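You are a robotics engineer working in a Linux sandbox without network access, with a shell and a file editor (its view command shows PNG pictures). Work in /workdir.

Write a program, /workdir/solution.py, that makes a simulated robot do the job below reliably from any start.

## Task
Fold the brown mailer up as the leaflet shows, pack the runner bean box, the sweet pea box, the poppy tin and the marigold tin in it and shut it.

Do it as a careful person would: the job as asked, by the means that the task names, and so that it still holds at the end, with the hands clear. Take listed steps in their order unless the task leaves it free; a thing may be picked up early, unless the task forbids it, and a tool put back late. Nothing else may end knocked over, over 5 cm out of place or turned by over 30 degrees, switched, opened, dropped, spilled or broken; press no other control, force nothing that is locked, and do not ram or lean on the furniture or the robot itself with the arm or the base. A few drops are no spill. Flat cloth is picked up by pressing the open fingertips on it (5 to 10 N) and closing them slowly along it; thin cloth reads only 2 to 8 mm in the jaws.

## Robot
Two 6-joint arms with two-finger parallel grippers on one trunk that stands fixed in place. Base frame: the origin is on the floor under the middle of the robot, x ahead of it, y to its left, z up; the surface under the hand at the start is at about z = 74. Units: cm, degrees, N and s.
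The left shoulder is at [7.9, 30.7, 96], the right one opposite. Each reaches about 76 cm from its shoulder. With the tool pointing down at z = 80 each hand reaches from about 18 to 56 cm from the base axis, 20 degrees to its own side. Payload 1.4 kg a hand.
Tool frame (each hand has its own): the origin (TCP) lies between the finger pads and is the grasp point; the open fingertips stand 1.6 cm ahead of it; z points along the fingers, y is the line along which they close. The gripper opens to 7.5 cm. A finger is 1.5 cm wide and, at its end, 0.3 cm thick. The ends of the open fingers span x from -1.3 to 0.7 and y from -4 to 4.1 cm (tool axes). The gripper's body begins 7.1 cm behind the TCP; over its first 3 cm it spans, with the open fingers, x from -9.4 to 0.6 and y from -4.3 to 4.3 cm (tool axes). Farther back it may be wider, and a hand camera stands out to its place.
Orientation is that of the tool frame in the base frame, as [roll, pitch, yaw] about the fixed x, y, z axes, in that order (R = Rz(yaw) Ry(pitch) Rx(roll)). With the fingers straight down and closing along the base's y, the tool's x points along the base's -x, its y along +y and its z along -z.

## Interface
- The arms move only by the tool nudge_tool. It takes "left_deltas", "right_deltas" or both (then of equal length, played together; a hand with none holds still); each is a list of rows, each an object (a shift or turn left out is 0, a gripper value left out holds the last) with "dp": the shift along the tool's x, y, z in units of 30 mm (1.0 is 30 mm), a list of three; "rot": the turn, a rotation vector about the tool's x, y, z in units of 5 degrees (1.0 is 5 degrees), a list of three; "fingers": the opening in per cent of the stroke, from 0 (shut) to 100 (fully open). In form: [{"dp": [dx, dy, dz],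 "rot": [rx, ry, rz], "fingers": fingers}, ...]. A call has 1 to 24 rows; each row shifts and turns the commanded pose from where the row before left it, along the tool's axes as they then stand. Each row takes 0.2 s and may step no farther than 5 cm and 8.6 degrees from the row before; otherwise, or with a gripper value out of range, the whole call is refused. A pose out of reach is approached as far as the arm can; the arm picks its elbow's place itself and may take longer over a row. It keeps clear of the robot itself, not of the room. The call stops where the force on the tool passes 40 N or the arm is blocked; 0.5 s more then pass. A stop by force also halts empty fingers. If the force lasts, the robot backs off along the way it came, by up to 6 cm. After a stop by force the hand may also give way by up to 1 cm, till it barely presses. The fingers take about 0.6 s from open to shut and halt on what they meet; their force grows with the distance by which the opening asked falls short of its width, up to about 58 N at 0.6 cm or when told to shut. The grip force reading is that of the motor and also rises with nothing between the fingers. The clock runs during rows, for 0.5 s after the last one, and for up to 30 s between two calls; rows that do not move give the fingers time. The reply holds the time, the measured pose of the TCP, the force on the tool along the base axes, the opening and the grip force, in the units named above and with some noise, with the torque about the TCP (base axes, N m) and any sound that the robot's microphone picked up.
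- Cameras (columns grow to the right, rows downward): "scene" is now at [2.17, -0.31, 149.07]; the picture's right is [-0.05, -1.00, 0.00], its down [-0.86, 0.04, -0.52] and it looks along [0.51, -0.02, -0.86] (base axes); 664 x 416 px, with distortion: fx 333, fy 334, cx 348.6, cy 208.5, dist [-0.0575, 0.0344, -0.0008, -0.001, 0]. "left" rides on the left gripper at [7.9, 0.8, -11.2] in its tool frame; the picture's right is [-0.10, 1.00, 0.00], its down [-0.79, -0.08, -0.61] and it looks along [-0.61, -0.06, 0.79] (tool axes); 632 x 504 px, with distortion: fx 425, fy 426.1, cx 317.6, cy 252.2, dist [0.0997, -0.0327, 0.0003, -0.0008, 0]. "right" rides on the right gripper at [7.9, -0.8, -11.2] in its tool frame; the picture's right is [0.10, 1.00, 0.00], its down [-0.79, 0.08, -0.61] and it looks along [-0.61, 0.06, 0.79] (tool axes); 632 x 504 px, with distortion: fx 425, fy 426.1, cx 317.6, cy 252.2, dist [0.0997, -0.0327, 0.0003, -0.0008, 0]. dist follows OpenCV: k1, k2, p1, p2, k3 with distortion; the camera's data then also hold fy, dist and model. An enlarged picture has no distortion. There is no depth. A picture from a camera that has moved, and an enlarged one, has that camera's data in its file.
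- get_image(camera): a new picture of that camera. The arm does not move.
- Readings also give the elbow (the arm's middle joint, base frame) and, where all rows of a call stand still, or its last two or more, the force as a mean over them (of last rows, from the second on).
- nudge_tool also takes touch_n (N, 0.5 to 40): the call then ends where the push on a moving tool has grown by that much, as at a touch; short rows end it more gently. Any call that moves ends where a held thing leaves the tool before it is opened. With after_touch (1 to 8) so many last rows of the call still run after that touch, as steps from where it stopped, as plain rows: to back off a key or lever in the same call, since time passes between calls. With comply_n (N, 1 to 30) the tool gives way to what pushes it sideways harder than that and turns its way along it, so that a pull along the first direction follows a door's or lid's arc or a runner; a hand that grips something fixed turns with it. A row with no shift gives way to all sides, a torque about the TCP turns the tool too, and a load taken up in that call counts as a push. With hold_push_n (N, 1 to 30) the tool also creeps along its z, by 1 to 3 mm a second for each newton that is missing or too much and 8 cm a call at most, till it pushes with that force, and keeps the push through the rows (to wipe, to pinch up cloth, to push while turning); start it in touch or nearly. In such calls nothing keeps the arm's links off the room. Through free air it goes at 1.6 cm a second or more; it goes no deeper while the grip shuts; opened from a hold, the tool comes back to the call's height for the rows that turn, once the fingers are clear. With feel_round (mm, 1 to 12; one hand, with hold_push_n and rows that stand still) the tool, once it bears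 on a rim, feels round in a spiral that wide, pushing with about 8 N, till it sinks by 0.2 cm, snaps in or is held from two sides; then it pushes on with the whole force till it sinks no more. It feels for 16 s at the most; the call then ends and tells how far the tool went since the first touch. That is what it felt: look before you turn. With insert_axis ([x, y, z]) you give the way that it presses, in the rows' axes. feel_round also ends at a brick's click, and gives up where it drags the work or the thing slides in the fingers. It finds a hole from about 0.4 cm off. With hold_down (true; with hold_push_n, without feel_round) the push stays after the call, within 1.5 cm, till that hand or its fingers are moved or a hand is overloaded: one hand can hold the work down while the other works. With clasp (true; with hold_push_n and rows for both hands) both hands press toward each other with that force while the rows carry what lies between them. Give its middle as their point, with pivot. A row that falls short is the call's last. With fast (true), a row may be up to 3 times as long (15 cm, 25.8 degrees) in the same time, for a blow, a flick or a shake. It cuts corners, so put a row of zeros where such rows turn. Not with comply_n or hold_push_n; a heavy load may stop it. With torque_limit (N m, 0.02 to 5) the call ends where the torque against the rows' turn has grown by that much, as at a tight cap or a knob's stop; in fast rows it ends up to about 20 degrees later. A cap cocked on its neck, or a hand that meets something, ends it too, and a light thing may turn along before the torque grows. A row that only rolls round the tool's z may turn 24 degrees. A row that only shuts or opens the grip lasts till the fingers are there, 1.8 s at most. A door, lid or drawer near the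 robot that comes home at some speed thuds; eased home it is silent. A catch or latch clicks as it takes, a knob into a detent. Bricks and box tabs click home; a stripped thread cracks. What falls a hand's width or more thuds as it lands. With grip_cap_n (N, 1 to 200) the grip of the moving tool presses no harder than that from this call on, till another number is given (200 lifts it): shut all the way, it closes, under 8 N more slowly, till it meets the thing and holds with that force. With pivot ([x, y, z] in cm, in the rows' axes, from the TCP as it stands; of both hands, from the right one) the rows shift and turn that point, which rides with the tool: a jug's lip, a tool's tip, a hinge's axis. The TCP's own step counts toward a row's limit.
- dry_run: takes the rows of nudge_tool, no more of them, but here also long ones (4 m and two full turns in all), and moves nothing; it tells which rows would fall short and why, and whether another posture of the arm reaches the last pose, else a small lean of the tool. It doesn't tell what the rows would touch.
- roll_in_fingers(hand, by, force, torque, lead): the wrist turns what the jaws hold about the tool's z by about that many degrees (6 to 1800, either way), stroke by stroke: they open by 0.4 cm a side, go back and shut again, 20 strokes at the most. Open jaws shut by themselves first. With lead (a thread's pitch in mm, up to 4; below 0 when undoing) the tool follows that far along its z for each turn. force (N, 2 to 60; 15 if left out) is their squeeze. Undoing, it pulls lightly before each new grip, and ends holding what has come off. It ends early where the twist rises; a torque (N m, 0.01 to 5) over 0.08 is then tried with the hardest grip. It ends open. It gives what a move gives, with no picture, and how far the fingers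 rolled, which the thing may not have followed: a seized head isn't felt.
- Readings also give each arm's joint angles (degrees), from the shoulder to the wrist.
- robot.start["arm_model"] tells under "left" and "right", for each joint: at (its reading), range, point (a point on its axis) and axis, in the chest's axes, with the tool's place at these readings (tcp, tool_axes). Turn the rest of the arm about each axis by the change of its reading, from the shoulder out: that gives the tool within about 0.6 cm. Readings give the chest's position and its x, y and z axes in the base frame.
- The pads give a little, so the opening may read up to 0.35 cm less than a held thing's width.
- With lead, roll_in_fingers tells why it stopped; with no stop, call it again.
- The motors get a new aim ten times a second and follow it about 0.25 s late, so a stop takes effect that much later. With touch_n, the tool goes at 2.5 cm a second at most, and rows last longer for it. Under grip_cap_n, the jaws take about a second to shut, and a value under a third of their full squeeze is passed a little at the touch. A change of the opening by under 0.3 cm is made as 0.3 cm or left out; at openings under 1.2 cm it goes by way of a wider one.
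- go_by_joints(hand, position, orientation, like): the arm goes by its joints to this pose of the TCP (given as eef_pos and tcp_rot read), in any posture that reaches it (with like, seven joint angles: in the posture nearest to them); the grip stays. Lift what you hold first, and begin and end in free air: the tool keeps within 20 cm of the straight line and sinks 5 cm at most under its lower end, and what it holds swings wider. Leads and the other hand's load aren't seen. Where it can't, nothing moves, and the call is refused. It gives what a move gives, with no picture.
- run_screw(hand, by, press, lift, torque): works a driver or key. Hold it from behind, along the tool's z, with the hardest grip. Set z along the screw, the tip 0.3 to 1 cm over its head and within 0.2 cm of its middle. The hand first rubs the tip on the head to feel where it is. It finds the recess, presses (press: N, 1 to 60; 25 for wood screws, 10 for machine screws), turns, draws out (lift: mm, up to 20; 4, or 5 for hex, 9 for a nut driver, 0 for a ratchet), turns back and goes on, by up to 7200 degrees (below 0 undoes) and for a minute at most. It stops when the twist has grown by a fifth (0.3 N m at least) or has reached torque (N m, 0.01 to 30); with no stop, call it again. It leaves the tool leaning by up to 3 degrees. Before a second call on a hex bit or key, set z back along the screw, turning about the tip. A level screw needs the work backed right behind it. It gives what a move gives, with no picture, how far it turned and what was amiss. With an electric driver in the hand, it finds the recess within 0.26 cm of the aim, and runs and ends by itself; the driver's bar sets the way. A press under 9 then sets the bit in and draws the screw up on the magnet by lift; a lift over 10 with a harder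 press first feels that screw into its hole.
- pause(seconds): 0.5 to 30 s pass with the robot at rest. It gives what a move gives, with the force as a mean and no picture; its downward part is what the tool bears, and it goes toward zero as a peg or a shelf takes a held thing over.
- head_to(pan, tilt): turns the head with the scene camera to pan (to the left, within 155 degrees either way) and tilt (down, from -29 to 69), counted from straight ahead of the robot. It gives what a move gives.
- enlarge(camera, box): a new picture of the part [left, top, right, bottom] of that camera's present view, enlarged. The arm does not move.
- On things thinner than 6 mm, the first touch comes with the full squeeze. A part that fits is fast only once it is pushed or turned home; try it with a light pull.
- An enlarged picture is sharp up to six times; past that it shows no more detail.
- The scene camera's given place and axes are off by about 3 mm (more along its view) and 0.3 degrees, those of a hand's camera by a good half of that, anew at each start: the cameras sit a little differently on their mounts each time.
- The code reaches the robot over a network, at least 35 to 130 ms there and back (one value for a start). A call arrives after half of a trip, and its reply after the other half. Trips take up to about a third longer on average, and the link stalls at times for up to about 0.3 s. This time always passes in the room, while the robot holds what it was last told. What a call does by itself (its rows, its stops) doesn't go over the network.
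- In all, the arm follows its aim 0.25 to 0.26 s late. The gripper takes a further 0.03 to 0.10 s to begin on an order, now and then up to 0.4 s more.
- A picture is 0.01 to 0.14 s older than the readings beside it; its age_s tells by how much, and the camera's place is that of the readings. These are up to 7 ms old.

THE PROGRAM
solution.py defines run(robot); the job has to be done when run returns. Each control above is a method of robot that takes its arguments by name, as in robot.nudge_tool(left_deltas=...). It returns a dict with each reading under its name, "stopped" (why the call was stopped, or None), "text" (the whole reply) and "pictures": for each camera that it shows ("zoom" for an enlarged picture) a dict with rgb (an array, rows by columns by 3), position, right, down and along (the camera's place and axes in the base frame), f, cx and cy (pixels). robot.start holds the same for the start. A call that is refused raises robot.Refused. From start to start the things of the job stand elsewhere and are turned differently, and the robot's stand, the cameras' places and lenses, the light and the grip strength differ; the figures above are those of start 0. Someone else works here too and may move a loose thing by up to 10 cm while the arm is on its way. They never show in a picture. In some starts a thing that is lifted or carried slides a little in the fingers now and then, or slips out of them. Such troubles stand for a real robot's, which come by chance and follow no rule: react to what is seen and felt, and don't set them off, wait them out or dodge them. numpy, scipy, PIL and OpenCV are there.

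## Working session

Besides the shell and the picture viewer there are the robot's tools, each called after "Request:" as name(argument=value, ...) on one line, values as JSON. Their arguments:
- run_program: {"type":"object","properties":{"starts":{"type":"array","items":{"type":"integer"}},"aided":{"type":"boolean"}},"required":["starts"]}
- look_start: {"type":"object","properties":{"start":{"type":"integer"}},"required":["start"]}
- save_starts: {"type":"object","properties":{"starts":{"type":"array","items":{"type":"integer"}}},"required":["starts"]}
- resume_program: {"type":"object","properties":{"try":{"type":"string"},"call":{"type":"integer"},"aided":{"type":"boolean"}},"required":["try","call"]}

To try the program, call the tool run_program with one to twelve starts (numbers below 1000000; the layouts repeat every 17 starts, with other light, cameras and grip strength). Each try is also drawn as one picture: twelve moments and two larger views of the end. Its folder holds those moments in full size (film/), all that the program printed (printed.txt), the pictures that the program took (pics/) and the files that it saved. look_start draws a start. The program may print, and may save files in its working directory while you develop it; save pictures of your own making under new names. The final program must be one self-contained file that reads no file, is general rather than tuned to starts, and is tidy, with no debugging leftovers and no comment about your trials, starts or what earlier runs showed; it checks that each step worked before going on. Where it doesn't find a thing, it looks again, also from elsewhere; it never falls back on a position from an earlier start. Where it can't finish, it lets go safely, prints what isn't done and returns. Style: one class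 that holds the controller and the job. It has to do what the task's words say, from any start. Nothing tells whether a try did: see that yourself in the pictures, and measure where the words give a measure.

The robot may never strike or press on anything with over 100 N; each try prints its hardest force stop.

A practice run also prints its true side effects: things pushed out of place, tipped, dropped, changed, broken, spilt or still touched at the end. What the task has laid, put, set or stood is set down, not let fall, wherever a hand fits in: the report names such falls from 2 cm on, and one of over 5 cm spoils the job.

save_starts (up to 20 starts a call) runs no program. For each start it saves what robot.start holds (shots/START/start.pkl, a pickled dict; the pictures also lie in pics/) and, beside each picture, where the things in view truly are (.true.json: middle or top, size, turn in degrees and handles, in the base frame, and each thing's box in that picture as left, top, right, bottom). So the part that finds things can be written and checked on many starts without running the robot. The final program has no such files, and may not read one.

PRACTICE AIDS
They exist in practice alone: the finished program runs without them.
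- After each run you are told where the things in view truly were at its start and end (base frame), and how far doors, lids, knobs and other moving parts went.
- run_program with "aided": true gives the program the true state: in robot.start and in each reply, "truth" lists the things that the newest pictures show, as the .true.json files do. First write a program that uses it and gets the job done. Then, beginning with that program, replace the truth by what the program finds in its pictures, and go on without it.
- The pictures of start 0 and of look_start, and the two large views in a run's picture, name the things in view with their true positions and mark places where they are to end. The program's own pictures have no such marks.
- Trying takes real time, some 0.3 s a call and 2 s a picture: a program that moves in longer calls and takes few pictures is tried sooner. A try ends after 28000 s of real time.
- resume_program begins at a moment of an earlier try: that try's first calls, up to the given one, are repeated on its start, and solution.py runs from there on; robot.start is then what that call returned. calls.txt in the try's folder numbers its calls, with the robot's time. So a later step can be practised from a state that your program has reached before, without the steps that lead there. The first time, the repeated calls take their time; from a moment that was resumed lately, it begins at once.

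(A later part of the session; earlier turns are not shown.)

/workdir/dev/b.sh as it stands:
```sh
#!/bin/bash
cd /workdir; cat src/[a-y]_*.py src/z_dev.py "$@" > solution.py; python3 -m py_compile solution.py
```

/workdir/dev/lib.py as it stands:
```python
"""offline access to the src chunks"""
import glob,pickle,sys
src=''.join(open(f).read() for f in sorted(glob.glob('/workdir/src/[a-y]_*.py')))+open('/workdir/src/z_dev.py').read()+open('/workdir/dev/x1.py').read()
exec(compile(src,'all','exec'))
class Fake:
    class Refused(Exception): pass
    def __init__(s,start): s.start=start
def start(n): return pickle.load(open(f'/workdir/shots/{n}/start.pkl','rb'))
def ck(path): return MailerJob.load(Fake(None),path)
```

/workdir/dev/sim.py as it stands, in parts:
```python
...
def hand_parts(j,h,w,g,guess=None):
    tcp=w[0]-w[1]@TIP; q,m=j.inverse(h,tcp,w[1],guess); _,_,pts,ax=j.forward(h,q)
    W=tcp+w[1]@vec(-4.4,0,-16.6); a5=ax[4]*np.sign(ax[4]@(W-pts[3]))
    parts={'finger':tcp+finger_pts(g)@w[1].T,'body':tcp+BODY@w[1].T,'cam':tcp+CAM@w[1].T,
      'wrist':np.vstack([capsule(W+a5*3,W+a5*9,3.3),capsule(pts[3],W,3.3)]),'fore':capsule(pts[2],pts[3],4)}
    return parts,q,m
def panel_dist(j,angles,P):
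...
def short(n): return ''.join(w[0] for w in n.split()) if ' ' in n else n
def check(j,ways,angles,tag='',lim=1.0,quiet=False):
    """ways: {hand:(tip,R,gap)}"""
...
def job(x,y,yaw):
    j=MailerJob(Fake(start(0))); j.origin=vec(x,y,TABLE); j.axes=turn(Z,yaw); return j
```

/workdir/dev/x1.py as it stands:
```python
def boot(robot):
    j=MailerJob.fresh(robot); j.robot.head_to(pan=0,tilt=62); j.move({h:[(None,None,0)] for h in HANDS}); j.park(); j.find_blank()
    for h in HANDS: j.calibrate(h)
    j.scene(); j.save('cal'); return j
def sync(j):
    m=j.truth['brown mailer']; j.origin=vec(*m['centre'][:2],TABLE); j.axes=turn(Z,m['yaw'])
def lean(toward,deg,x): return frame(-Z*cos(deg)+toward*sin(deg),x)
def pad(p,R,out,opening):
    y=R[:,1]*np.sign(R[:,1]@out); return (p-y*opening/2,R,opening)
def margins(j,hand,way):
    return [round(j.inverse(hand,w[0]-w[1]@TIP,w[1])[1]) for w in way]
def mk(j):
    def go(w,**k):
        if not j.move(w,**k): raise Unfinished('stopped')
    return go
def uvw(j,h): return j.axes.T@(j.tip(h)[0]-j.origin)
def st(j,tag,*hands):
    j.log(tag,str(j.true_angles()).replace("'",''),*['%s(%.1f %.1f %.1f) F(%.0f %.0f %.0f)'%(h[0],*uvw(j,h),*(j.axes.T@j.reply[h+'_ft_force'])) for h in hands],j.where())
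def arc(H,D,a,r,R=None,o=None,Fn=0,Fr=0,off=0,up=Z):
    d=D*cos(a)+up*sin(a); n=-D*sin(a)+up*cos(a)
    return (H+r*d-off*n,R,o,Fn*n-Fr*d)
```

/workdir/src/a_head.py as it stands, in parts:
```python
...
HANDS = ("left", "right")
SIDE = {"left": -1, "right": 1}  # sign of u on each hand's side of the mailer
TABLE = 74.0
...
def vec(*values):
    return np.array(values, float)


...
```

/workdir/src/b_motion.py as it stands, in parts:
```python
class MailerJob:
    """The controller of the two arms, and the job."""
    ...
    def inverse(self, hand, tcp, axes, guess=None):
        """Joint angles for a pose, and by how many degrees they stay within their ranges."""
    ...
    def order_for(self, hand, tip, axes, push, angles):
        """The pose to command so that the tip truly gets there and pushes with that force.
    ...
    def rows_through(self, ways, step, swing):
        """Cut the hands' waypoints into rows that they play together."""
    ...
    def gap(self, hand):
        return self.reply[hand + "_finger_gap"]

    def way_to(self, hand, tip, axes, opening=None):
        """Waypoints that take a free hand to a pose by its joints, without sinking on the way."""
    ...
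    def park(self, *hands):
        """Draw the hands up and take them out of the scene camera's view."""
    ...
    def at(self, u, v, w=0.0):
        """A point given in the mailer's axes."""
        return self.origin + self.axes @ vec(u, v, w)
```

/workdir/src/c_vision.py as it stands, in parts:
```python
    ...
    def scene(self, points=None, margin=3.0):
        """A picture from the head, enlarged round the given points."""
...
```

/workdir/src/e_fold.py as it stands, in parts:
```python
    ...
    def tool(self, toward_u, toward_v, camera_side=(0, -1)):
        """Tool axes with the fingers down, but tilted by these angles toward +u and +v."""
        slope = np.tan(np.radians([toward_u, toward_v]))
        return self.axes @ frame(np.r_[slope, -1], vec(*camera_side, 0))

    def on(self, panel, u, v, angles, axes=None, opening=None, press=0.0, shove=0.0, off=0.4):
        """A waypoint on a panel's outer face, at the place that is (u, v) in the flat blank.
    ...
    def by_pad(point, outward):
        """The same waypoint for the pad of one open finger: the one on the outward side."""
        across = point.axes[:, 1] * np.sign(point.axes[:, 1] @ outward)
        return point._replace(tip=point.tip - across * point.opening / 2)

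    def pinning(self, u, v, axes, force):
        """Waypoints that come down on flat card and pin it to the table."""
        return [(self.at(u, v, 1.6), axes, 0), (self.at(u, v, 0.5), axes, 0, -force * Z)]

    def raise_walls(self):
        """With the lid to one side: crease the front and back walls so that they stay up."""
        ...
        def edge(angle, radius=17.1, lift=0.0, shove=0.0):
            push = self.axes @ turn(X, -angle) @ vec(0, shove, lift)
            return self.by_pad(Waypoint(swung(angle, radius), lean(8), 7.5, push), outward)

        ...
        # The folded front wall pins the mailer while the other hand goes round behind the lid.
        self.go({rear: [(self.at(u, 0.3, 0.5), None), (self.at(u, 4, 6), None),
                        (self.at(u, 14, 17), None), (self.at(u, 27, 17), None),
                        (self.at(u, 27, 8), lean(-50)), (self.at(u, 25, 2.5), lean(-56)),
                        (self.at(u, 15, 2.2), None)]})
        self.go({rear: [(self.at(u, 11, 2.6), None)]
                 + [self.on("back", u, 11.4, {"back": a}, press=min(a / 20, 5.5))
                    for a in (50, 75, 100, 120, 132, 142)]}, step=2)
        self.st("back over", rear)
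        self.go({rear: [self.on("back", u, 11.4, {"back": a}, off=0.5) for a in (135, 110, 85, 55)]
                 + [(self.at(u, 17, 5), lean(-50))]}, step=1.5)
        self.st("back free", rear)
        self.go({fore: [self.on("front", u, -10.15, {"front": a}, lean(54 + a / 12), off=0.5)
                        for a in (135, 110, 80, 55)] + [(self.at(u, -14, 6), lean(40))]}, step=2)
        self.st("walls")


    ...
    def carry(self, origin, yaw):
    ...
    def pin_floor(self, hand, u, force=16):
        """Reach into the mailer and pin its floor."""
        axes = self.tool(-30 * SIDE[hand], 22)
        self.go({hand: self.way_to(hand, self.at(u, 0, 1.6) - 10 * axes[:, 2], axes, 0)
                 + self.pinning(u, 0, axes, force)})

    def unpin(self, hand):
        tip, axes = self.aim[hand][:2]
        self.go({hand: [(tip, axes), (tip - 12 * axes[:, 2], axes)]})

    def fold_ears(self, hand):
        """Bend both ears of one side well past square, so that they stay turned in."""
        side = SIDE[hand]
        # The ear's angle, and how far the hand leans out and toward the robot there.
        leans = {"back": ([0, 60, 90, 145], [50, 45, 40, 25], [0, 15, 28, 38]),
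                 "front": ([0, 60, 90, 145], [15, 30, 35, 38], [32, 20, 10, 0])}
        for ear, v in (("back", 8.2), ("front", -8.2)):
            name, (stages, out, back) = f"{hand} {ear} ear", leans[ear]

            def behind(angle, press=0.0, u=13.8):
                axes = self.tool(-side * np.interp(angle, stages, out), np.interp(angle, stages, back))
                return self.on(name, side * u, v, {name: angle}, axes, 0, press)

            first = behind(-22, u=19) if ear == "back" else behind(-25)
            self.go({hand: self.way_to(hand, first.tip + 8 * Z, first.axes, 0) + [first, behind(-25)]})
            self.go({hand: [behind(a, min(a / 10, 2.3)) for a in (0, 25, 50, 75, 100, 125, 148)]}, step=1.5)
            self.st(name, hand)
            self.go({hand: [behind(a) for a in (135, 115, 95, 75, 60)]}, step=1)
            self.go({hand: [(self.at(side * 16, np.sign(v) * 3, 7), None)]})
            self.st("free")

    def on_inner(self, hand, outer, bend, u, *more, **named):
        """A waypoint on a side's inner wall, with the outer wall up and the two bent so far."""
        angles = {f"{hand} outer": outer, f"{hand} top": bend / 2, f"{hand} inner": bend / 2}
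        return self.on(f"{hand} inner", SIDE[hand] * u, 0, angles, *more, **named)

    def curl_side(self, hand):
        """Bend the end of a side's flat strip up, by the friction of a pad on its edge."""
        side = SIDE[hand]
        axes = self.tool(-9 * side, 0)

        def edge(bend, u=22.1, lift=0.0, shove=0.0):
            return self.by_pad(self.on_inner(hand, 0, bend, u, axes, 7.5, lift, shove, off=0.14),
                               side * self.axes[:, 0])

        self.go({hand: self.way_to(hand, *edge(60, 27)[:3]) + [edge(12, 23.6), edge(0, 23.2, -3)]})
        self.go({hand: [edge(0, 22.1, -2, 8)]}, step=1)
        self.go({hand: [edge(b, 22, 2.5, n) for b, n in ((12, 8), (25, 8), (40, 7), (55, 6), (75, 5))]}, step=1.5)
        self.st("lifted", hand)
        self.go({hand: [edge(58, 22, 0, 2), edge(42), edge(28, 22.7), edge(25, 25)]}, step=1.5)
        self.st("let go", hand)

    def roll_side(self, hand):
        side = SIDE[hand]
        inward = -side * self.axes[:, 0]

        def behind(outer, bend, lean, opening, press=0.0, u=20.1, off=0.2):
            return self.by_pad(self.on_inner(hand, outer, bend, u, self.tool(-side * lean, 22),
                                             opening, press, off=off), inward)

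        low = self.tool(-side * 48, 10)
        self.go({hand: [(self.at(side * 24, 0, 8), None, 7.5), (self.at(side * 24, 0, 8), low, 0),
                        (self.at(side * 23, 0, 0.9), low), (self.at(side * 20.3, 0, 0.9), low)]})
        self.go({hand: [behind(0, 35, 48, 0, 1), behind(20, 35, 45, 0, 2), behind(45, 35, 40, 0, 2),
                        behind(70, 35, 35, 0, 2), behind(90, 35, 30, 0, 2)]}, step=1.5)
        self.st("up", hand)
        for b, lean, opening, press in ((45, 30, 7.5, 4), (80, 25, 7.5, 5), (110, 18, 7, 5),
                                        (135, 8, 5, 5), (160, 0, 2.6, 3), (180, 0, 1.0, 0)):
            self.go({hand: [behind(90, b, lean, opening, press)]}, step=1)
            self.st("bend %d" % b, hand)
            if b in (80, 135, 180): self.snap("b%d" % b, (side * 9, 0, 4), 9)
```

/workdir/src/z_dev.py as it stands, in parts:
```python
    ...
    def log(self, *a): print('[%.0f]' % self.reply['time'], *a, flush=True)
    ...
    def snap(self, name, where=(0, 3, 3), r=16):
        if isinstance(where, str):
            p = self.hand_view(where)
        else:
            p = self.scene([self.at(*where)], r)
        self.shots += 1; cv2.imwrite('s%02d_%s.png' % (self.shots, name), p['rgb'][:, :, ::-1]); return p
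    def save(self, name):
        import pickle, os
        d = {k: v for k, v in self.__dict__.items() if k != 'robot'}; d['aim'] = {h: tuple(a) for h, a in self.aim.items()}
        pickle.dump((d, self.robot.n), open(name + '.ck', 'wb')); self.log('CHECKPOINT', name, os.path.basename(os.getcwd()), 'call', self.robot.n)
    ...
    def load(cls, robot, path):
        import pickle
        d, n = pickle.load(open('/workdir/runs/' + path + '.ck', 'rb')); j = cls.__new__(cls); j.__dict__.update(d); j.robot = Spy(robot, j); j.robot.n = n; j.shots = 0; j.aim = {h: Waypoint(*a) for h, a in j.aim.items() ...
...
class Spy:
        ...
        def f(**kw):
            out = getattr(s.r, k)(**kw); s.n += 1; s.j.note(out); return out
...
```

View /workdir/pics/sheet.png

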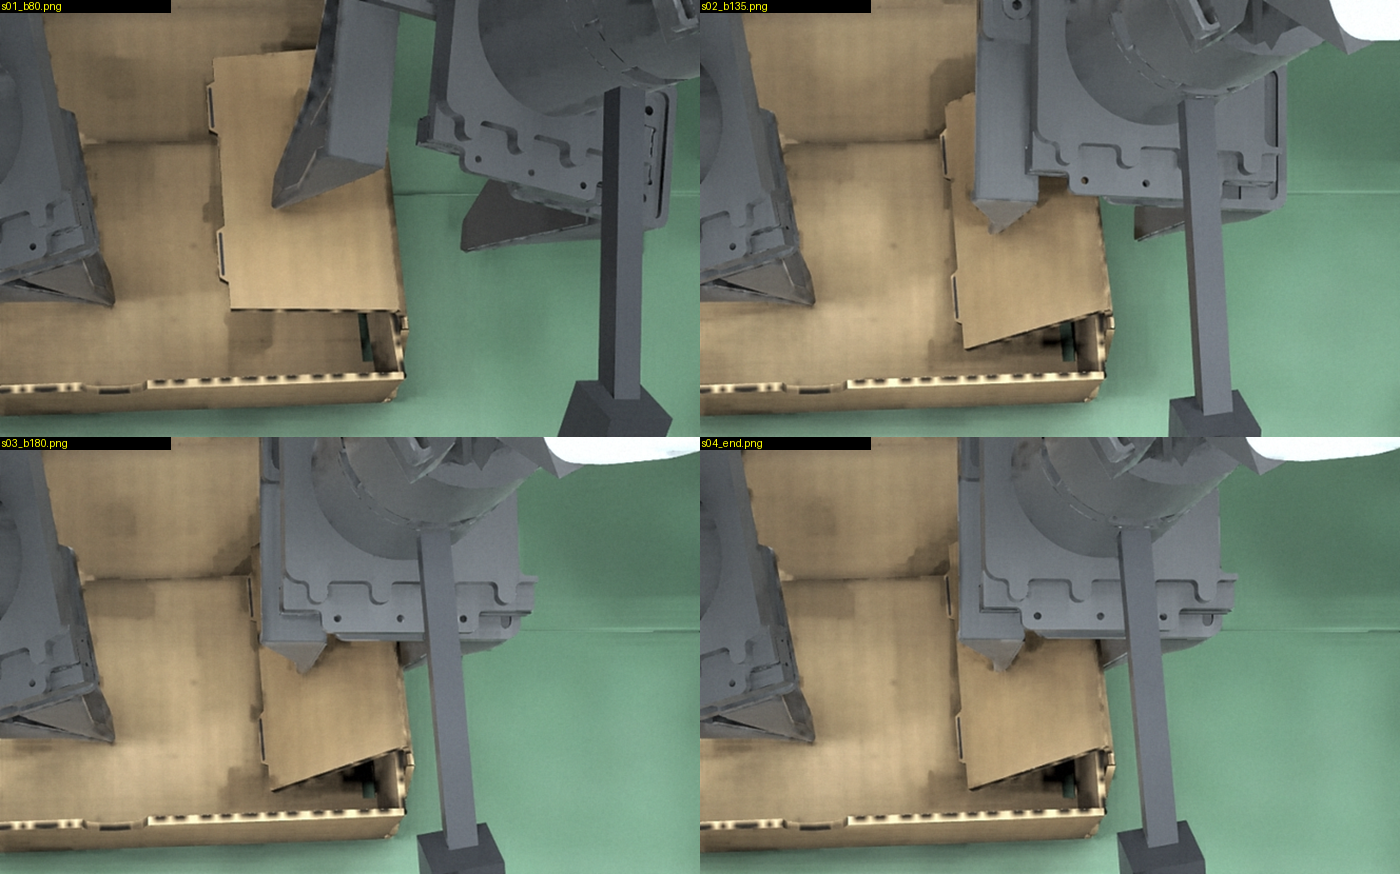

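```bash
cd /workdir
cat > dev/e21.py <<'EOF'
def run(robot):
    j=MailerJob.load(robot,'036_start3/ears'); j.robot.n=102
    j.pin_floor('left',-1,18); h='right'
    R=j.tool(-20,30)
    def W(a,p=0): return j.on('front',6,-10.2,{'front':a},R,0,p)
    j.go({h:j.way_to(h,W(50).tip+8*Z,R,0)+[W(50)]})
    for top,p,t in ((88,2,0),(95,6,0),(95,6,20),(100,12,0)):
        j.go({h:[W(70),W(top,p)]},step=1)
        if t: j.robot.pause(seconds=t)
        j.st('push %d %d %d'%(top,p,t),h)
        j.go({h:[W(top),W(62)]},step=.5); j.st('  free')
    j.go({h:[(W(50).tip+8*Z,None)]})
    name='right back ear'; side=1; stages,out,back=([0, 60, 90, 145], [50, 45, 40, 25], [0, 15, 28, 38]); j.sync()
    def behind(angle, press=0.0, u=14.2):
        return j.on(name, side * u, 7.0, {name: angle}, j.tool(-side * np.interp(angle, stages, out), np.interp(angle, stages, back)), 0, press)
    j.go({h:[(j.at(17,0,9),behind(40).axes),behind(40)]})
    for t in (0,20):
        j.go({h:[behind(a,2) for a in (75,100,125,146)]},step=1.5)
        if t: j.robot.pause(seconds=t)
        j.st('ear %d'%t,h)
        j.go({h:[behind(a) for a in (135,115,95,75,55)]},step=.7); j.st('  free')
EOF
dev/b.sh dev/x1.py dev/e21.py
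```

```text
(no output)
```

Request:
resume_program(try="036_start3", call=102, aided=true)

```text
start 3: the program ran to its end; ended at 282 s after 18 calls; force stops 0; side effects: seed mailer is still touched; picture: runs/040_start3/film.png
truly, at the start (base frame, cm): brown mailer middle [42.8, -4.8, 74.1], turned 15.0 degrees; runner bean box middle [44.5, 31.6, 75.0], turned -125.0 degrees; brown mailer inside top [42.7, -4.4, 74.3], turned 15.0 degrees; sweet pea box middle [24.1, 35.1, 74.9], turned -125.0 degrees; poppy tin middle [36.2, -25.3, 74.8], turned 72.0 degrees; marigold tin middle [29.0, -36.9, 74.8], turned 46.0 degrees; brown mailer left lid wing middle [27.8, 8.9, 74.1], turned to 0.0 degrees (shut 90.0, open 0.0); brown mailer lid middle [38.5, 11.6, 74.1], turned to -0.0 degrees (shut 90.0, open 0.0); brown mailer tuck flap middle [36.5, 19.4, 74.1], turned to -0.0 degrees (shut 90.0, open 0.0); brown mailer left front ear middle [33.1, -16.0, 74.1], turned to -0.0 degrees (shut 90.0, open 0.0); brown mailer left wall top middle [27.1, -8.9, 74.1], turned to 0.0 degrees (shut 90.0, open 0.0); brown mailer left outer wall middle [30.2, -8.1, 74.1], turned to -0.0 degrees (shut 90.0, open 0.0); brown mailer left inner wall middle [24.0, -9.7, 74.1], turned to 0.0 degrees (shut 90.0, open 0.0); brown mailer left back ear middle [28.8, 0.2, 74.1], turned to 0.0 degrees (shut 90.0, open 0.0); brown mailer back wall middle [40.6, 3.5, 74.1], turned to -0.0 degrees (shut 90.0, open 0.0); brown mailer right lid wing middle [49.2, 14.5, 74.1], turned to 0.0 degrees (shut 90.0, open 0.0)
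truly, at the end (base frame, cm): brown mailer middle [43.4, 0.2, 74.1], turned -84.0 degrees; runner bean box middle [44.5, 31.6, 75.0], turned -125.0 degrees; brown mailer inside top [43.8, 0.3, 74.3], turned -84.0 degrees; sweet pea box middle [24.1, 35.1, 74.9], turned -125.0 degrees; poppy tin middle [34.7, -25.5, 74.8], turned 91.0 degrees; marigold tin middle [29.0, -36.9, 74.8], turned 46.0 degrees; brown mailer right back ear middle [49.0, -9.0, 77.7], turned to 88.3 degrees (shut 90.0, open 0.0); brown mailer right outer wall middle [44.8, -12.7, 74.2], turned to 0.1 degrees (shut 90.0, open 0.0); brown mailer right wall top middle [45.1, -15.9, 74.2], turned to 0.3 degrees (shut 90.0, open 0.0); brown mailer front wall middle [36.7, -0.5, 76.8], turned to 68.7 degrees (shut 90.0, open 0.0); brown mailer right inner wall middle [45.5, -19.1, 74.2], turned to 0.0 degrees (shut 90.0, open 0.0); brown mailer right front ear middle [40.1, -10.2, 77.6], turned to 84.8 degrees (shut 90.0, open 0.0); brown mailer left front ear middle [38.0, 9.7, 77.6], turned to 83.8 degrees (shut 90.0, open 0.0); brown mailer back wall middle [50.2, 1.0, 76.8], turned to 64.3 degrees (shut 90.0, open 0.0); brown mailer left back ear middle [46.9, 11.0, 77.7], turned to 76.0 degrees (shut 90.0, open 0.0); brown mailer right lid wing middle [55.0, -9.6, 84.4], turned to 0.0 degrees (shut 90.0, open 0.0)
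truly, parts that move: brown mailer left lid wing turns from 90 (shut) to 0 (open) degrees: 0 at the start, 0 to 18.2 on the way, 18.2 at the end; brown mailer lid turns from 90 (shut) to 0 (open) degrees: -0 at the start, -0 to 0.6 on the way, 0.5 at the end; brown mailer tuck flap turns from 90 (shut) to 0 (open) degrees: -0 at the start, -0 to -0 on the way, -0 at the end; brown mailer left front ear turns from 90 (shut) to 0 (open) degrees: -0 at the start, -0 to 86 on the way, 83.8 at the end; brown mailer left wall top turns from 90 (shut) to 0 (open) degrees: 0 at the start, 0 to 0 on the way, -0 at the end; brown mailer left outer wall turns from 90 (shut) to 0 (open) degrees: -0 at the start, -0 to 0.1 on the way, 0.1 at the end; brown mailer left inner wall turns from 90 (shut) to 0 (open) degrees: 0 at the start, 0 to 0 on the way, 0 at the end; brown mailer left back ear turns from 90 (shut) to 0 (open) degrees: 0 at the start, 0 to 76.1 on the way, 76 at the end
[213] push 88 2 0 {lfe:86 lbe:76 bw:64 fw:92 rbe:74 rfe:85} r(5.9 -5.8 4.9) F(2 -4 -0) box 0.0 0.1 0.1/0
[215]   free {lfe:86 lbe:76 bw:64 fw:86 rbe:74 rfe:85} box 0.0 0.1 0.1/0
[216] push 95 6 0 {lfe:86 lbe:76 bw:64 fw:92 rbe:74 rfe:85} r(6.2 -4.6 5.3) F(-1 -5 -0) box -0.1 0.7 0.1/3
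[219]   free {lfe:86 lbe:76 bw:64 fw:86 rbe:74 rfe:85} box -0.1 0.7 0.1/3
[220] push 95 6 20 {lfe:86 lbe:76 bw:64 fw:86 rbe:74 rfe:85} r(5.8 -3.8 6.1) F(2 -8 2) box -0.1 1.0 0.1/4
[243]   free {lfe:84 lbe:76 bw:64 fw:48 rbe:74 rfe:85} box -0.1 1.0 0.1/4
[244] push 100 12 0 {lfe:84 lbe:76 bw:64 fw:69 rbe:74 rfe:85} r(6.2 2.4 10.0) F(1 -3 -0) box -0.1 1.0 0.1/4
[247]   free {lfe:84 lbe:76 bw:64 fw:47 rbe:74 rfe:85} box -0.1 1.0 0.1/4
[252] ear 0 {lfe:84 lbe:76 bw:64 fw:69 rbe:147 rfe:85} r(6.0 4.1 3.0) F(2 -4 2) box 0.0 0.0 0.1/0
[256]   free {lfe:84 lbe:76 bw:64 fw:69 rbe:78 rfe:85} box 0.0 0.0 0.1/0
[258] ear 20 {lfe:84 lbe:76 bw:64 fw:69 rbe:148 rfe:85} r(6.1 4.1 3.1) F(1 -4 2) box 0.0 0.0 0.1/0
[282]   free {lfe:84 lbe:76 bw:64 fw:69 rbe:88 rfe:85} box 0.0 0.0 0.1/0
```

```bash
cd /workdir
python3 - <<'EOF'
s=open('src/e_fold.py').read()
s=s.replace('''        self.st("back over", rear)
''','''        self.st("back over", rear)
        self.go({fore: [self.on("front", u, -10.15, {"front": 148}, press=14, shove=6)],
                 rear: [self.on("back", u, 11.4, {"back": 146}, press=8)]}, step=1)
        self.st("pressed", rear, fore)
        for _ in range(2):
            self.robot.pause(seconds=22)
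''')
s=s.replace('''    def on_inner(''','''    def square_walls(self, hand):
        """Nudge the back and front walls upright, from where folding the ears has left them."""
        side = SIDE[hand]

        def wing(angle, u=11.3, press=0.0):
            return self.on(f"{hand} wing", side * u, 17, {"back": angle}, self.tool(-48 * side, 0), 0, press, off=0.8)

        def front(angle, press=0.0):
            return self.on("front", side * 4, -9.6, {"front": angle}, self.tool(-25 * side, 30), 0, press)

        self.go({hand: self.way_to(hand, *wing(75, 20)[:3]) + [wing(52, 18), wing(52)]})
        self.go({hand: [wing(70), wing(93, press=1)]}, step=1)
        self.st("back square", hand)
        self.go({hand: [wing(74)]}, step=0.6)
        self.go({hand: [wing(72, 18), (self.at(side * 17, -4, 12), None), (front(45).tip + 7 * Z, front(0).axes),
                        front(45)]})
        self.go({hand: [front(70), front(91, 2)]}, step=1)
        self.st("front square", hand)
        self.go({hand: [front(70)]}, step=0.6)
        self.go({hand: [(front(55).tip + 8 * Z, None)]})
        self.st("square")

    def on_inner(''')
s=s.replace("for a in (0, 25, 50, 75, 100, 125, 148)","for a in (0, 25, 50, 75, 100, 120, 140)")
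s=s.replace("for a in (135, 115, 95, 75, 60)","for a in (125, 105, 85, 55)")
s=s.replace('''(("back", 8.2), ("front", -8.2))''','''(("back", 7.8), ("front", -7.8))''')
open('src/e_fold.py','w').write(s)
EOF
cat > dev/e22.py <<'EOF'
def run(robot):
    j=MailerJob.load(robot,'018_start3/cal'); j.raise_walls(); j.park(); j.scene(); j.sync()
    for k in range(2):
        j.carry(vec(41,0,TABLE),-90); j.scene(); j.st('carried'); j.sync()
    j.save('B')
    for h,o in (HANDS,HANDS[::-1]):
        j.pin_floor(o,2*SIDE[o]); j.fold_ears(h); j.unpin(o); j.park(); j.scene(); j.st('done'); j.sync()
    j.save('ears')
    j.pin_floor('left',1,18); j.square_walls('right'); j.curl_side('right'); j.save('lifted'); j.roll_side('right')
    j.go({'right':[(None,None,0)]},grip_cap_n=25); j.st('pinched','right'); j.log(j.gap('right'))
    j.go({'right':[(None,None,3),(None,None,3)]},grip_cap_n=200); j.st('open','right')
    j.snap('end',(9,0,4),9)
EOF
dev/b.sh dev/x1.py dev/e22.py
```

```text
(no output)
```

Request:
resume_program(try="018_start3", call=40, aided=true)

```text
start 3: the program crashed; ended at 244 s after 60 calls; force stops 0; side effects: seed mailer is still touched; picture: runs/041_start3/film.png
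truly, at the start (base frame, cm): brown mailer middle [42.8, -4.8, 74.1], turned 15.0 degrees; runner bean box middle [44.5, 31.6, 75.0], turned -125.0 degrees; brown mailer inside top [42.7, -4.4, 74.3], turned 15.0 degrees; sweet pea box middle [24.1, 35.1, 74.9], turned -125.0 degrees; poppy tin middle [36.2, -25.3, 74.8], turned 72.0 degrees; marigold tin middle [29.0, -36.9, 74.8], turned 46.0 degrees; brown mailer left lid wing middle [27.8, 8.9, 74.1], turned to 0.0 degrees (shut 90.0, open 0.0); brown mailer lid middle [38.5, 11.6, 74.1], turned to -0.0 degrees (shut 90.0, open 0.0); brown mailer tuck flap middle [36.5, 19.4, 74.1], turned to -0.0 degrees (shut 90.0, open 0.0); brown mailer left front ear middle [33.1, -16.0, 74.1], turned to -0.0 degrees (shut 90.0, open 0.0); brown mailer left wall top middle [27.1, -8.9, 74.1], turned to 0.0 degrees (shut 90.0, open 0.0); brown mailer left outer wall middle [30.2, -8.1, 74.1], turned to -0.0 degrees (shut 90.0, open 0.0); brown mailer left inner wall middle [24.0, -9.7, 74.1], turned to 0.0 degrees (shut 90.0, open 0.0); brown mailer left back ear middle [28.8, 0.2, 74.1], turned to 0.0 degrees (shut 90.0, open 0.0); brown mailer back wall middle [40.6, 3.5, 74.1], turned to -0.0 degrees (shut 90.0, open 0.0); brown mailer right lid wing middle [49.2, 14.5, 74.1], turned to 0.0 degrees (shut 90.0, open 0.0)
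truly, at the end (base frame, cm): brown mailer middle [41.4, -0.1, 74.1], turned -91.0 degrees; runner bean box middle [44.5, 31.6, 75.0], turned -125.0 degrees; brown mailer inside top [41.8, -0.1, 74.3], turned -91.0 degrees; sweet pea box middle [24.1, 35.1, 74.9], turned -125.0 degrees; poppy tin middle [34.3, -25.7, 74.8], turned 96.0 degrees; marigold tin middle [29.0, -36.9, 74.8], turned 46.0 degrees; brown mailer front wall middle [35.3, 0.0, 77.0], turned to 80.2 degrees (shut 90.0, open 0.0); brown mailer back wall middle [48.0, -0.2, 76.9], turned to 71.1 degrees (shut 90.0, open 0.0); brown mailer left front ear middle [37.9, 10.2, 77.3], turned to 78.6 degrees (shut 90.0, open 0.0); brown mailer right lid wing middle [50.5, -11.3, 85.0], turned to 0.0 degrees (shut 90.0, open 0.0); brown mailer right front ear middle [37.6, -10.2, 77.3], turned to 81.4 degrees (shut 90.0, open 0.0); brown mailer left back ear middle [45.9, 10.3, 77.5], turned to 71.5 degrees (shut 90.0, open 0.0); brown mailer left outer wall middle [41.6, 12.9, 74.2], turned to 0.0 degrees (shut 90.0, open 0.0); brown mailer right back ear middle [45.5, -10.7, 77.5], turned to 72.6 degrees (shut 90.0, open 0.0); brown mailer lid middle [50.7, -0.3, 84.9], turned to 0.8 degrees (shut 90.0, open 0.0); brown mailer right outer wall middle [41.2, -13.1, 74.2], turned to 0.2 degrees (shut 90.0, open 0.0)
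truly, parts that move: brown mailer left lid wing turns from 90 (shut) to 0 (open) degrees: 0 at the start, 0 to 0.6 on the way, 0.6 at the end; brown mailer lid turns from 90 (shut) to 0 (open) degrees: -0 at the start, -0 to 1.3 on the way, 0.8 at the end; brown mailer tuck flap turns from 90 (shut) to 0 (open) degrees: -0 at the start, -1.4 to 1.2 on the way, 1.2 at the end; brown mailer left front ear turns from 90 (shut) to 0 (open) degrees: -0 at the start, -27.8 to 154.3 on the way, 78.6 at the end; brown mailer left wall top turns from 90 (shut) to 0 (open) degrees: 0 at the start, 0 to 0 on the way, 0 at the end; brown mailer left outer wall turns from 90 (shut) to 0 (open) degrees: -0 at the start, -0 to 2.3 on the way, 0 at the end; brown mailer left inner wall turns from 90 (shut) to 0 (open) degrees: 0 at the start, 0 to 0 on the way, 0 at the end; brown mailer left back ear turns from 90 (shut) to 0 (open) degrees: 0 at the start, -14.6 to 141.3 on the way, 71.5 at the end
[65] rocked {bw:29} box 0.1 0.7 3.0/0 tilt 29
[76] front over {lfe:-4 bw:28 fw:137 rfe:-4} r(-3.2 -3.7 2.0) F(2 -6 10) box 0.2 -0.1 0.1/0
[84] back over {lfe:-12 lbe:-2 bw:137 fw:142} l(-3.1 1.4 4.1) F(1 3 3) box -0.1 -0.6 0.1/-6
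[86] pressed {lfe:-15 lbe:-6 bw:140 fw:144} l(-3.2 1.3 3.8) F(-1 7 12) r(-3.7 -3.7 1.8) F(0 -8 16) box -0.1 -0.6 0.1/-6
[134] back free {lfe:-28 bw:84 fw:148 rfe:-28} l(-3.0 16.8 5.0) F(0 -1 -0) box -0.1 -0.6 0.1/-6
[138] walls {lfe:-13 bw:82 fw:89 rfe:-13} box 0.5 1.7 0.1/-9
[142] carry right 7
[159] carried {lfe:-13 rfe:-13} box -1.0 1.8 0.1/-72
[159] carry right 9
[175] carried {lfe:-13 rfe:-13} box -1.2 -0.0 0.1/-24
[175] CHECKPOINT B 041_start3 call 72
[186] left back ear {lfe:-13 lbe:141 bw:74 fw:87 rfe:-13} l(-6.7 3.7 3.0) F(-0 -0 -0) box 0.1 0.2 0.1/-1
[190] free {lfe:-13 lbe:72 bw:74 fw:87 rfe:-13} box 0.1 0.2 0.1/-1
[196] left front ear {lfe:154 lbe:72 bw:74 fw:78 rfe:-13} l(-6.6 -3.4 2.9) F(-1 -3 2) box 0.1 0.2 0.1/-1
[199] free {lfe:79 lbe:72 bw:74 fw:78 rfe:-13} box 0.1 0.2 0.1/-1
[206] done {lfe:79 rfe:-13} box -0.1 0.3 0.1/-1
[217] right back ear {lfe:79 lbe:72 bw:71 fw:79 rbe:144 rfe:-13} r(6.3 3.9 3.8) F(0 1 -0) box 0.0 0.0 0.1/0
[220] free {lfe:79 lbe:72 bw:71 fw:79 rbe:73 rfe:-13} box 0.0 0.0 0.1/0
[226] right front ear {lfe:79 lbe:72 bw:71 fw:79 rbe:73 rfe:160} r(6.5 -4.0 3.0) F(1 2 -0) box 0.0 0.0 0.1/0
[230] free {lfe:78 lbe:72 bw:71 fw:79 rbe:73 rfe:81} box 0.0 0.0 0.1/0
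[236] done {lfe:79 rfe:81} box 0.0 0.0 0.1/0
[236] CHECKPOINT ears 041_start3 call 98
[244] !! ['right hand out of reach, approached as far as the arm can: row 10 (row 10: joint 4 at its end (1 is at the sho']
Traceback (most recent call last):
  File "solution.py", line 913, in run
    j.pin_floor('left',1,18); j.square_walls('right'); j.curl_side('right'); j.save('lifted'); j.roll_side('right')
                              ~~~~~~~~~~~~~~^^^^^^^^^
  File "solution.py", line 778, in square_walls
    self.go({hand: self.way_to(hand, *wing(75, 20)[:3]) + [wing(52, 18), wing(52)]})
    ~~~~~~~^^^^^^^^^^^^^^^^^^^^^^^^^^^^^^^^^^^^^^^^^^^^^^^^^^^^^^^^^^^^^^^^^^^^^^^^^
  File "solution.py", line 343, in go
    raise Unfinished("a move was cut short")
<run_path>.Unfinished: a move was cut short
```

```bash
cd /workdir && python3 - <<'EOF'
s=open('src/e_fold.py').read()
a=s.index('        def wing(angle'); b=s.index('        self.go({hand: [front(70), front(91')
s=s[:a]+'''        def back(angle, press=0.0, u=8.3):
            return self.on("back", side * u, 9.4, {"back": angle}, self.tool(-60 * side, 0), 0, press, off=1)

        def front(angle, press=0.0):
            return self.on("front", side * 4, -9.6, {"front": angle}, self.tool(-25 * side, 30), 0, press)

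        self.go({hand: self.way_to(hand, self.at(side * 19, 3, 7), back(0).axes, 0) + [back(50, u=16), back(50)]})
        self.go({hand: [back(70), back(92, 3.5)]}, step=1)
        self.st("back square", hand)
        self.go({hand: [back(90), back(70)]}, step=0.5)
        self.go({hand: [back(65, u=16), (self.at(side * 17, -4, 9), front(0).axes), (front(45).tip + 7 * Z, None),
                        front(45)]})
'''+s[b:]
open('src/e_fold.py','w').write(s)
EOF
cat > /tmp/t.py <<'EOF'
exec(open('/workdir/dev/sim.py').read())
for x in (41,46):
  j=job(x,0,-90); A={'front':80,'back':71,'right back ear':72,'right front ear':80}; j.angles=A
  for a,u in [(50,16),(50,12),(50,8.3),(70,8.3),(92,8.3)]:
    w=j.on('back',u,9.4,{'back':a},j.tool(-60,0),0,off=1)
    check(j,{'right':w[:3]},{**A,'back':max(a,71)},'%d %d'%(a,u),.8)
EOF
python3 /tmp/t.py
cat > dev/e22.py <<'EOF'
def run(robot):
    j=MailerJob.load(robot,'041_start3/ears')
    j.pin_floor('left',1,18); j.square_walls('right'); j.curl_side('right'); j.save('lifted'); j.roll_side('right')
    j.go({'right':[(None,None,0)]},grip_cap_n=25); j.st('pinched','right'); j.log(j.gap('right'))
    j.go({'right':[(None,None,3),(None,None,3)]},grip_cap_n=200); j.st('open','right')
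    j.snap('end',(9,0,4),9)
EOF
dev/b.sh dev/x1.py dev/e22.py
```

```text
50 16 r q[-2 69 65 50 30 -4] m28
50 12 r q[ 3 67 70 39 30  5] m28
50 8 r q[ 7 65 73 30 31 14] m29 finger/back 0.7 finger/rbe 0.7 finger/rw 0.4 body/rw -1.3
70 8 r q[ 7 62 77 28 31 14] m29 finger/back -0.4 finger/rbe -0.6 finger/rw -0.2 body/rw -2.5
92 8 r q[ 7 59 83 26 31 15] m29 finger/back 0.0 finger/lid 0.7 finger/rbe 0.0 finger/rw 0.1 body/rw 0.3
50 16 r q[-2 90 21 72 30 -4] m16
50 12 r q[ 2 82 37 57 30  5] m28
50 8 r q[ 6 80 42 47 31 13] m29 finger/back 0.7 finger/rbe 0.7 finger/rw 0.4 body/rw -1.3
70 8 r q[ 6 75 51 44 31 13] m29 finger/back -0.4 finger/rbe -0.6 finger/rw -0.2 body/rw -2.5
92 8 r q[ 7 70 59 39 31 13] m29 finger/back 0.0 finger/lid 0.7 finger/rbe 0.0 finger/rw 0.1 body/rw 0.3
```

Request:
resume_program(try="041_start3", call=98, aided=true)

```text
start 3: the program ran to its end; ended at 281 s after 26 calls; force stops 0; side effects: seed mailer is still touched; picture: runs/042_start3/film.png
truly, at the start (base frame, cm): brown mailer middle [42.8, -4.8, 74.1], turned 15.0 degrees; runner bean box middle [44.5, 31.6, 75.0], turned -125.0 degrees; brown mailer inside top [42.7, -4.4, 74.3], turned 15.0 degrees; sweet pea box middle [24.1, 35.1, 74.9], turned -125.0 degrees; poppy tin middle [36.2, -25.3, 74.8], turned 72.0 degrees; marigold tin middle [29.0, -36.9, 74.8], turned 46.0 degrees; brown mailer left lid wing middle [27.8, 8.9, 74.1], turned to 0.0 degrees (shut 90.0, open 0.0); brown mailer lid middle [38.5, 11.6, 74.1], turned to -0.0 degrees (shut 90.0, open 0.0); brown mailer tuck flap middle [36.5, 19.4, 74.1], turned to -0.0 degrees (shut 90.0, open 0.0); brown mailer left front ear middle [33.1, -16.0, 74.1], turned to -0.0 degrees (shut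 90.0, open 0.0); brown mailer left wall top middle [27.1, -8.9, 74.1], turned to 0.0 degrees (shut 90.0, open 0.0); brown mailer left outer wall middle [30.2, -8.1, 74.1], turned to -0.0 degrees (shut 90.0, open 0.0); brown mailer left inner wall middle [24.0, -9.7, 74.1], turned to 0.0 degrees (shut 90.0, open 0.0); brown mailer left back ear middle [28.8, 0.2, 74.1], turned to 0.0 degrees (shut 90.0, open 0.0); brown mailer back wall middle [40.6, 3.5, 74.1], turned to -0.0 degrees (shut 90.0, open 0.0); brown mailer right lid wing middle [49.2, 14.5, 74.1], turned to 0.0 degrees (shut 90.0, open 0.0)
truly, at the end (base frame, cm): brown mailer middle [42.2, 0.3, 74.1], turned -86.0 degrees; runner bean box middle [44.5, 31.6, 75.0], turned -125.0 degrees; brown mailer inside top [42.6, 0.3, 74.3], turned -86.0 degrees; sweet pea box middle [24.1, 35.1, 74.9], turned -125.0 degrees; poppy tin middle [34.3, -25.7, 74.8], turned 96.0 degrees; marigold tin middle [29.0, -36.9, 74.8], turned 46.0 degrees; brown mailer right front ear middle [39.6, -10.1, 77.1], turned to 81.4 degrees (shut 90.0, open 0.0); brown mailer front wall middle [36.4, -0.1, 77.0], turned to 86.6 degrees (shut 90.0, open 0.0); brown mailer right outer wall middle [43.1, -12.7, 74.2], turned to 0.5 degrees (shut 90.0, open 0.0); brown mailer right back ear middle [47.6, -9.9, 77.7], turned to 72.5 degrees (shut 90.0, open 0.0); brown mailer right wall top middle [43.3, -15.9, 74.2], turned to 0.4 degrees (shut 90.0, open 0.0); brown mailer back wall middle [49.1, 0.7, 76.8], turned to 64.6 degrees (shut 90.0, open 0.0); brown mailer left front ear middle [38.2, 10.2, 77.1], turned to 78.5 degrees (shut 90.0, open 0.0); brown mailer right inner wall middle [43.5, -19.1, 74.3], turned to 0.2 degrees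 (shut 90.0, open 0.0); brown mailer left back ear middle [46.2, 11.1, 77.7], turned to 71.4 degrees (shut 90.0, open 0.0); brown mailer left outer wall middle [41.4, 13.2, 74.2], turned to 0.1 degrees (shut 90.0, open 0.0)
truly, parts that move: brown mailer left lid wing turns from 90 (shut) to 0 (open) degrees: 0 at the start, 0 to 0.6 on the way, 0.6 at the end; brown mailer lid turns from 90 (shut) to 0 (open) degrees: -0 at the start, -1.1 to 1.3 on the way, -1.1 at the end; brown mailer tuck flap turns from 90 (shut) to 0 (open) degrees: -0 at the start, -1.4 to 1.2 on the way, 1.2 at the end; brown mailer left front ear turns from 90 (shut) to 0 (open) degrees: -0 at the start, -27.8 to 154.3 on the way, 78.5 at the end; brown mailer left wall top turns from 90 (shut) to 0 (open) degrees: 0 at the start, 0 to 0 on the way, 0 at the end; brown mailer left outer wall turns from 90 (shut) to 0 (open) degrees: -0 at the start, -0 to 2.3 on the way, 0.1 at the end; brown mailer left inner wall turns from 90 (shut) to 0 (open) degrees: 0 at the start, 0 to 0 on the way, 0 at the end; brown mailer left back ear turns from 90 (shut) to 0 (open) degrees: 0 at the start, -14.6 to 141.3 on the way, 71.4 at the end
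[247] back square {lfe:79 lbe:72 bw:87 fw:80 rbe:73 rfe:81} r(8.5 6.6 3.2) F(0 11 -5) box 0.0 0.0 0.1/-1
[253] front square {lfe:79 lbe:72 bw:82 fw:92 rbe:73 rfe:81} r(4.1 -6.1 4.4) F(2 -7 2) box 0.0 0.0 0.1/-1
[256] square {lfe:79 lbe:72 bw:82 fw:89 rbe:73 rfe:81} box 0.0 0.0 0.1/-1
[262] lifted {lfe:78 lbe:71 bw:64 fw:88 rbe:72 rfe:95} r(13.3 -0.7 4.6) F(1 -2 -1) box -0.5 0.8 0.1/5
[264] let go {lfe:78 lbe:71 bw:64 fw:88 rbe:72 rfe:82} r(20.2 -0.0 4.1) F(-0 -1 -1) box -0.5 0.8 0.1/5
[264] CHECKPOINT lifted 042_start3 call 110
[270] up {lfe:78 lbe:71 bw:64 rlw:28 fw:88 rbe:72 rfe:81} r(7.5 -0.2 9.6) F(0 -3 -0) box -0.4 0.9 0.1/5
[272] bend 45 {lfe:78 lbe:71 bw:64 rlw:28 fw:88 rbe:72 rfe:81} r(9.8 -0.9 7.0) F(-0 0 0) box -0.4 0.9 0.1/5
[273] bend 80 {lfe:78 lbe:71 bw:64 fw:88 rbe:72 rfe:81} r(10.4 -1.7 4.1) F(2 -3 0) box -0.4 0.9 0.1/5
[274] bend 110 {lfe:78 lbe:71 bw:64 fw:88 rbe:72 rfe:81} r(11.5 -1.8 2.3) F(-0 -1 0) box -0.4 0.9 0.1/5
[275] bend 135 {lfe:78 lbe:71 bw:64 fw:88 rbe:72 rfe:75} r(12.2 -1.5 2.0) F(1 -3 0) box -0.4 0.9 0.1/5
[277] bend 160 {lfe:78 lbe:71 bw:64 fw:87 rbe:72 rfe:63} r(11.5 -0.8 2.3) F(1 -0 -1) box -0.4 0.9 0.1/5
[278] bend 180 {lfe:78 lbe:71 bw:65 fw:87 rbe:72 rfe:80} r(9.9 -0.1 2.4) F(1 1 0) box -0.4 0.8 0.1/5
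[280] pinched {lfe:78 lbe:71 bw:65 fw:87 rbe:72 rfe:85} r(9.8 -0.1 2.4) F(1 -0 0) box -0.4 0.8 0.1/5
[280] 0.24
[281] open {lfe:78 lbe:71 bw:65 fw:87 rbe:72 rfe:81} r(9.8 -0.1 2.4) F(2 -1 0) box -0.4 0.8 0.1/5
```

```bash
cd /workdir && cat >> dev/sim.py <<'EOF'
def audit(j,fn,ignore=(),lim=.6,every=1):
    """run fn with moves only checked: prints worst clearance per go call"""
    import types,inspect
    class R:
        def __getattr__(s,k): return lambda **kw: j.reply
    j.robot=R(); j.st=lambda *a,**k:None; j.snap=j.st; j.log=j.st; j.save=j.st
    Q={}
    def move(ways,step=4.0,swing=8.0,**o):
        line=[f.lineno for f in inspect.stack() if f.function not in('move','go')][0]
        rows=j.rows_through(ways,max(step,2.5),swing); worst={}
        def note(k,v,i):
            if k not in worst or v<worst[k][0]: worst[k]=(v,i)
        n=len(next(iter(rows.values())))
        for i in range(n):
            P={}
            for h in HANDS:
                if h in rows:
                    r=rows[h][i]; j.aim[h]=r if r.opening is not None else r._replace(opening=j.aim[h].opening)
                    (tcp,ax),q=j.order_for(h,r.tip,r.axes,np.zeros(3),Q.get(h,vec(0,40,90,30,90,0))); Q[h]=q; j.command[h]=(tcp,ax)
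                r=j.aim[h]; ax=j.command[h][1]
                parts,q,m=hand_parts(j,h,(r.tip,ax),r.opening or 0,Q.get(h)); P[h]=np.vstack(list(parts.values()))
                if h not in rows: continue
                if m<5: note(h[0]+' margin',m,i)
                if q[2]<45: note(h[0]+' elbow',q[2],i)
                for k,p in parts.items():
                    for nme,d in panel_dist(j,j.angles,p).items():
                        if d<lim and not(k=='finger' and any(g in nme for g in ignore)): note('%s %s/%s'%(h[0],k,short(nme)),d,i)
                    if p[:,2].min()<TABLE+(lim if k!='finger' else -.2): note('%s %s/table'%(h[0],k),p[:,2].min()-TABLE,i)
                    dp=np.hypot(np.maximum(p[:,0]-15.4,0),np.maximum(np.abs(p[:,2]-89)-1.5,0)).min()
                    if dp<2: note('%s %s/plate'%(h[0],k),dp,i)
            d=cKDTree(P['left']).query(P['right'],distance_upper_bound=4)[0].min()
            if d<2.5: note('hands',d,i)
        if worst: print('  >',src.split('\n')[line-1].strip()[:60],'|',', '.join('%s %.1f@%d/%d'%(k,v,i+1,n) for k,(v,i) in worst.items()))
        return True
    j.move=move; j.joints=lambda h,pose=None: j.inverse(h,*(pose or j.command[h]),Q.get(h))[0]
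    for h in HANDS:
        if j.aim[h].opening is None: j.aim[h]=j.aim[h]._replace(opening=0)
    fn()
EOF
python3 - <<'EOF'
s=open('/workdir/src/e_fold.py').read()
s=s.replace('''axes = self.tool(-9 * side, 0)

        def edge(bend, u=22.1, lift=0.0, shove=0.0):
            return self.by_pad(self.on_inner(hand, 0, bend, u, axes, 7.5, lift, shove, off=0.14),''','''axes = self.tool(-12 * side, 3)

        def edge(bend, u=22.1, lift=0.0, shove=0.0):
            return self.by_pad(self.on_inner(hand, 0, bend, u, axes, 3.6, lift, shove, off=0.14),''')
s=s.replace("((12, 8), (25, 8), (40, 7), (55, 6), (75, 5))","((12, 8), (25, 8), (40, 7), (55, 6), (68, 5))")
s=s.replace("edge(58, 22, 0, 2), edge(42)","edge(55, 22, 0, 2), edge(40)")
s=s.replace("(self.at(side * 24, 0, 8), None, 7.5), (self.at(side * 24, 0, 8), low, 0),","(self.at(side * 25, 0, 6), None), (self.at(side * 25, 0, 6), low, 0),")
s=s.replace('''self.tool(-60 * side, 0), 0, press, off=1)''','''self.tool(-62 * side, -6), 0, press, off=0.9)''')
open('/workdir/src/e_fold.py','w').write(s)
EOF
cat > /tmp/t.py <<'EOF'
exec(open('/workdir/dev/sim.py').read())
E={f'{h} {e} ear':78 for h in HANDS for e in('front','back')}
for back in (72,88):
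  j=job(41,0,-90); j.angles={'front':86,'back':back,**E}
  print('back',back)
  audit(j,lambda:(j.park(),j.pin_floor('left',1,18)),('floor',))
  if back<80: print('square'); audit(j,lambda:j.square_walls('right'),())
  else:
    print('curl'); audit(j,lambda:j.curl_side('right'),('right inner','right top','right outer'))
    print('roll'); audit(j,lambda:j.roll_side('right'),('right inner','right top','right outer','right front ear','right back ear'))
EOF
python3 /tmp/t.py
```

```text
back 72
square
  > self.go({hand: self.way_to(hand, self.at(side * 19, 3, 7), b | r body/rw 0.1@14/14
  > self.go({hand: [back(70), back(92, 3.5)]}, step=1) | r finger/back -1.4@3/3, r finger/rbe -1.9@3/3, r finger/rw -0.7@3/3, r body/rw 0.0@1/3, r finger/lid 0.5@3/3
  > self.go({hand: [back(90), back(70)]}, step=0.5) | r finger/back -1.5@2/3, r finger/lid 0.5@1/3, r finger/rbe -1.9@1/3, r finger/rw -0.7@1/3, r body/rw -0.0@2/3
  > self.go({hand: [back(65, u=16), (self.at(side * 17, -4, 9),  | r cam/plate 0.2@13/14
  > self.go({hand: [front(70), front(91, 2)]}, step=1) | r finger/front -1.1@2/2, r cam/plate 2.0@1/2
  > self.go({hand: [front(70)]}, step=0.6) | r finger/front 0.1@1/1, r cam/plate 2.0@1/1
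  > self.go({hand: [(front(55).tip + 8 * Z, None)]}) | r cam/plate 1.2@1/2
back 88
  > self.go({hand: self.way_to(hand, self.at(u, 0, 1.6) - 10 * a | l finger/lid 0.0@23/23, l body/lid 0.1@23/23, l body/lw 0.4@23/23
curl
  > self.go({hand: [edge(b, 22, 2.5, n) for b, n in ((12, 8), (2 | r finger/rw 0.3@5/5
roll
  > self.go({hand: [behind(90, b, lean, opening, press)]}, step= | r finger/lid 0.6@1/1, r finger/flap 0.6@1/1, r finger/rw 0.5@1/1
```

```bash
cd /workdir && python3 - <<'EOF'
s=open('/workdir/src/e_fold.py').read()
s=s.replace('''axes = self.tool(-30 * SIDE[hand], 22)
        self.go({hand: self.way_to(hand, self.at(u, 0, 1.6) - 10 * axes[:, 2], axes, 0)
                 + self.pinning(u, 0, axes, force)})''','''axes = self.tool(-30 * SIDE[hand], 27)
        self.go({hand: self.way_to(hand, self.at(u, -0.7, 1.6) - 10 * axes[:, 2], axes, 0)
                 + self.pinning(u, -0.7, axes, force)})''')
s=s.replace('''self.tool(-25 * side, 30), 0, press)''','''self.tool(-25 * side, 25, (side, -1)), 0, press)''')
open('/workdir/src/e_fold.py','w').write(s)
EOF
python3 /tmp/t.py; dev/b.sh dev/x1.py dev/e22.py
```

```text
back 72
  > self.go({hand: self.way_to(hand, self.at(u, -0.7, 1.6) - 10  | l body/front 0.2@23/23
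square
  > self.go({hand: self.way_to(hand, self.at(side * 19, 3, 7), b | r body/rw 0.1@14/14
  > self.go({hand: [back(70), back(92, 3.5)]}, step=1) | r finger/back -1.4@3/3, r finger/rbe -1.9@3/3, r finger/rw -0.7@3/3, r body/rw 0.0@1/3, r finger/lid 0.5@3/3
  > self.go({hand: [back(90), back(70)]}, step=0.5) | r finger/back -1.5@2/3, r finger/lid 0.5@1/3, r finger/rbe -1.9@1/3, r finger/rw -0.7@1/3, r body/rw -0.0@2/3
  > self.go({hand: [front(70), front(91, 2)]}, step=1) | r finger/front -1.0@2/2, hands 1.8@2/2
  > self.go({hand: [front(70)]}, step=0.6) | r finger/front 0.3@1/1, hands 2.2@1/1
back 88
  > self.go({hand: self.way_to(hand, self.at(u, -0.7, 1.6) - 10  | l body/front 0.2@23/23
curl
  > self.go({hand: [edge(b, 22, 2.5, n) for b, n in ((12, 8), (2 | r finger/rw 0.3@5/5
roll
  > self.go({hand: [behind(90, b, lean, opening, press)]}, step= | r finger/lid 0.6@1/1, r finger/flap 0.6@1/1, r finger/rw 0.5@1/1
```

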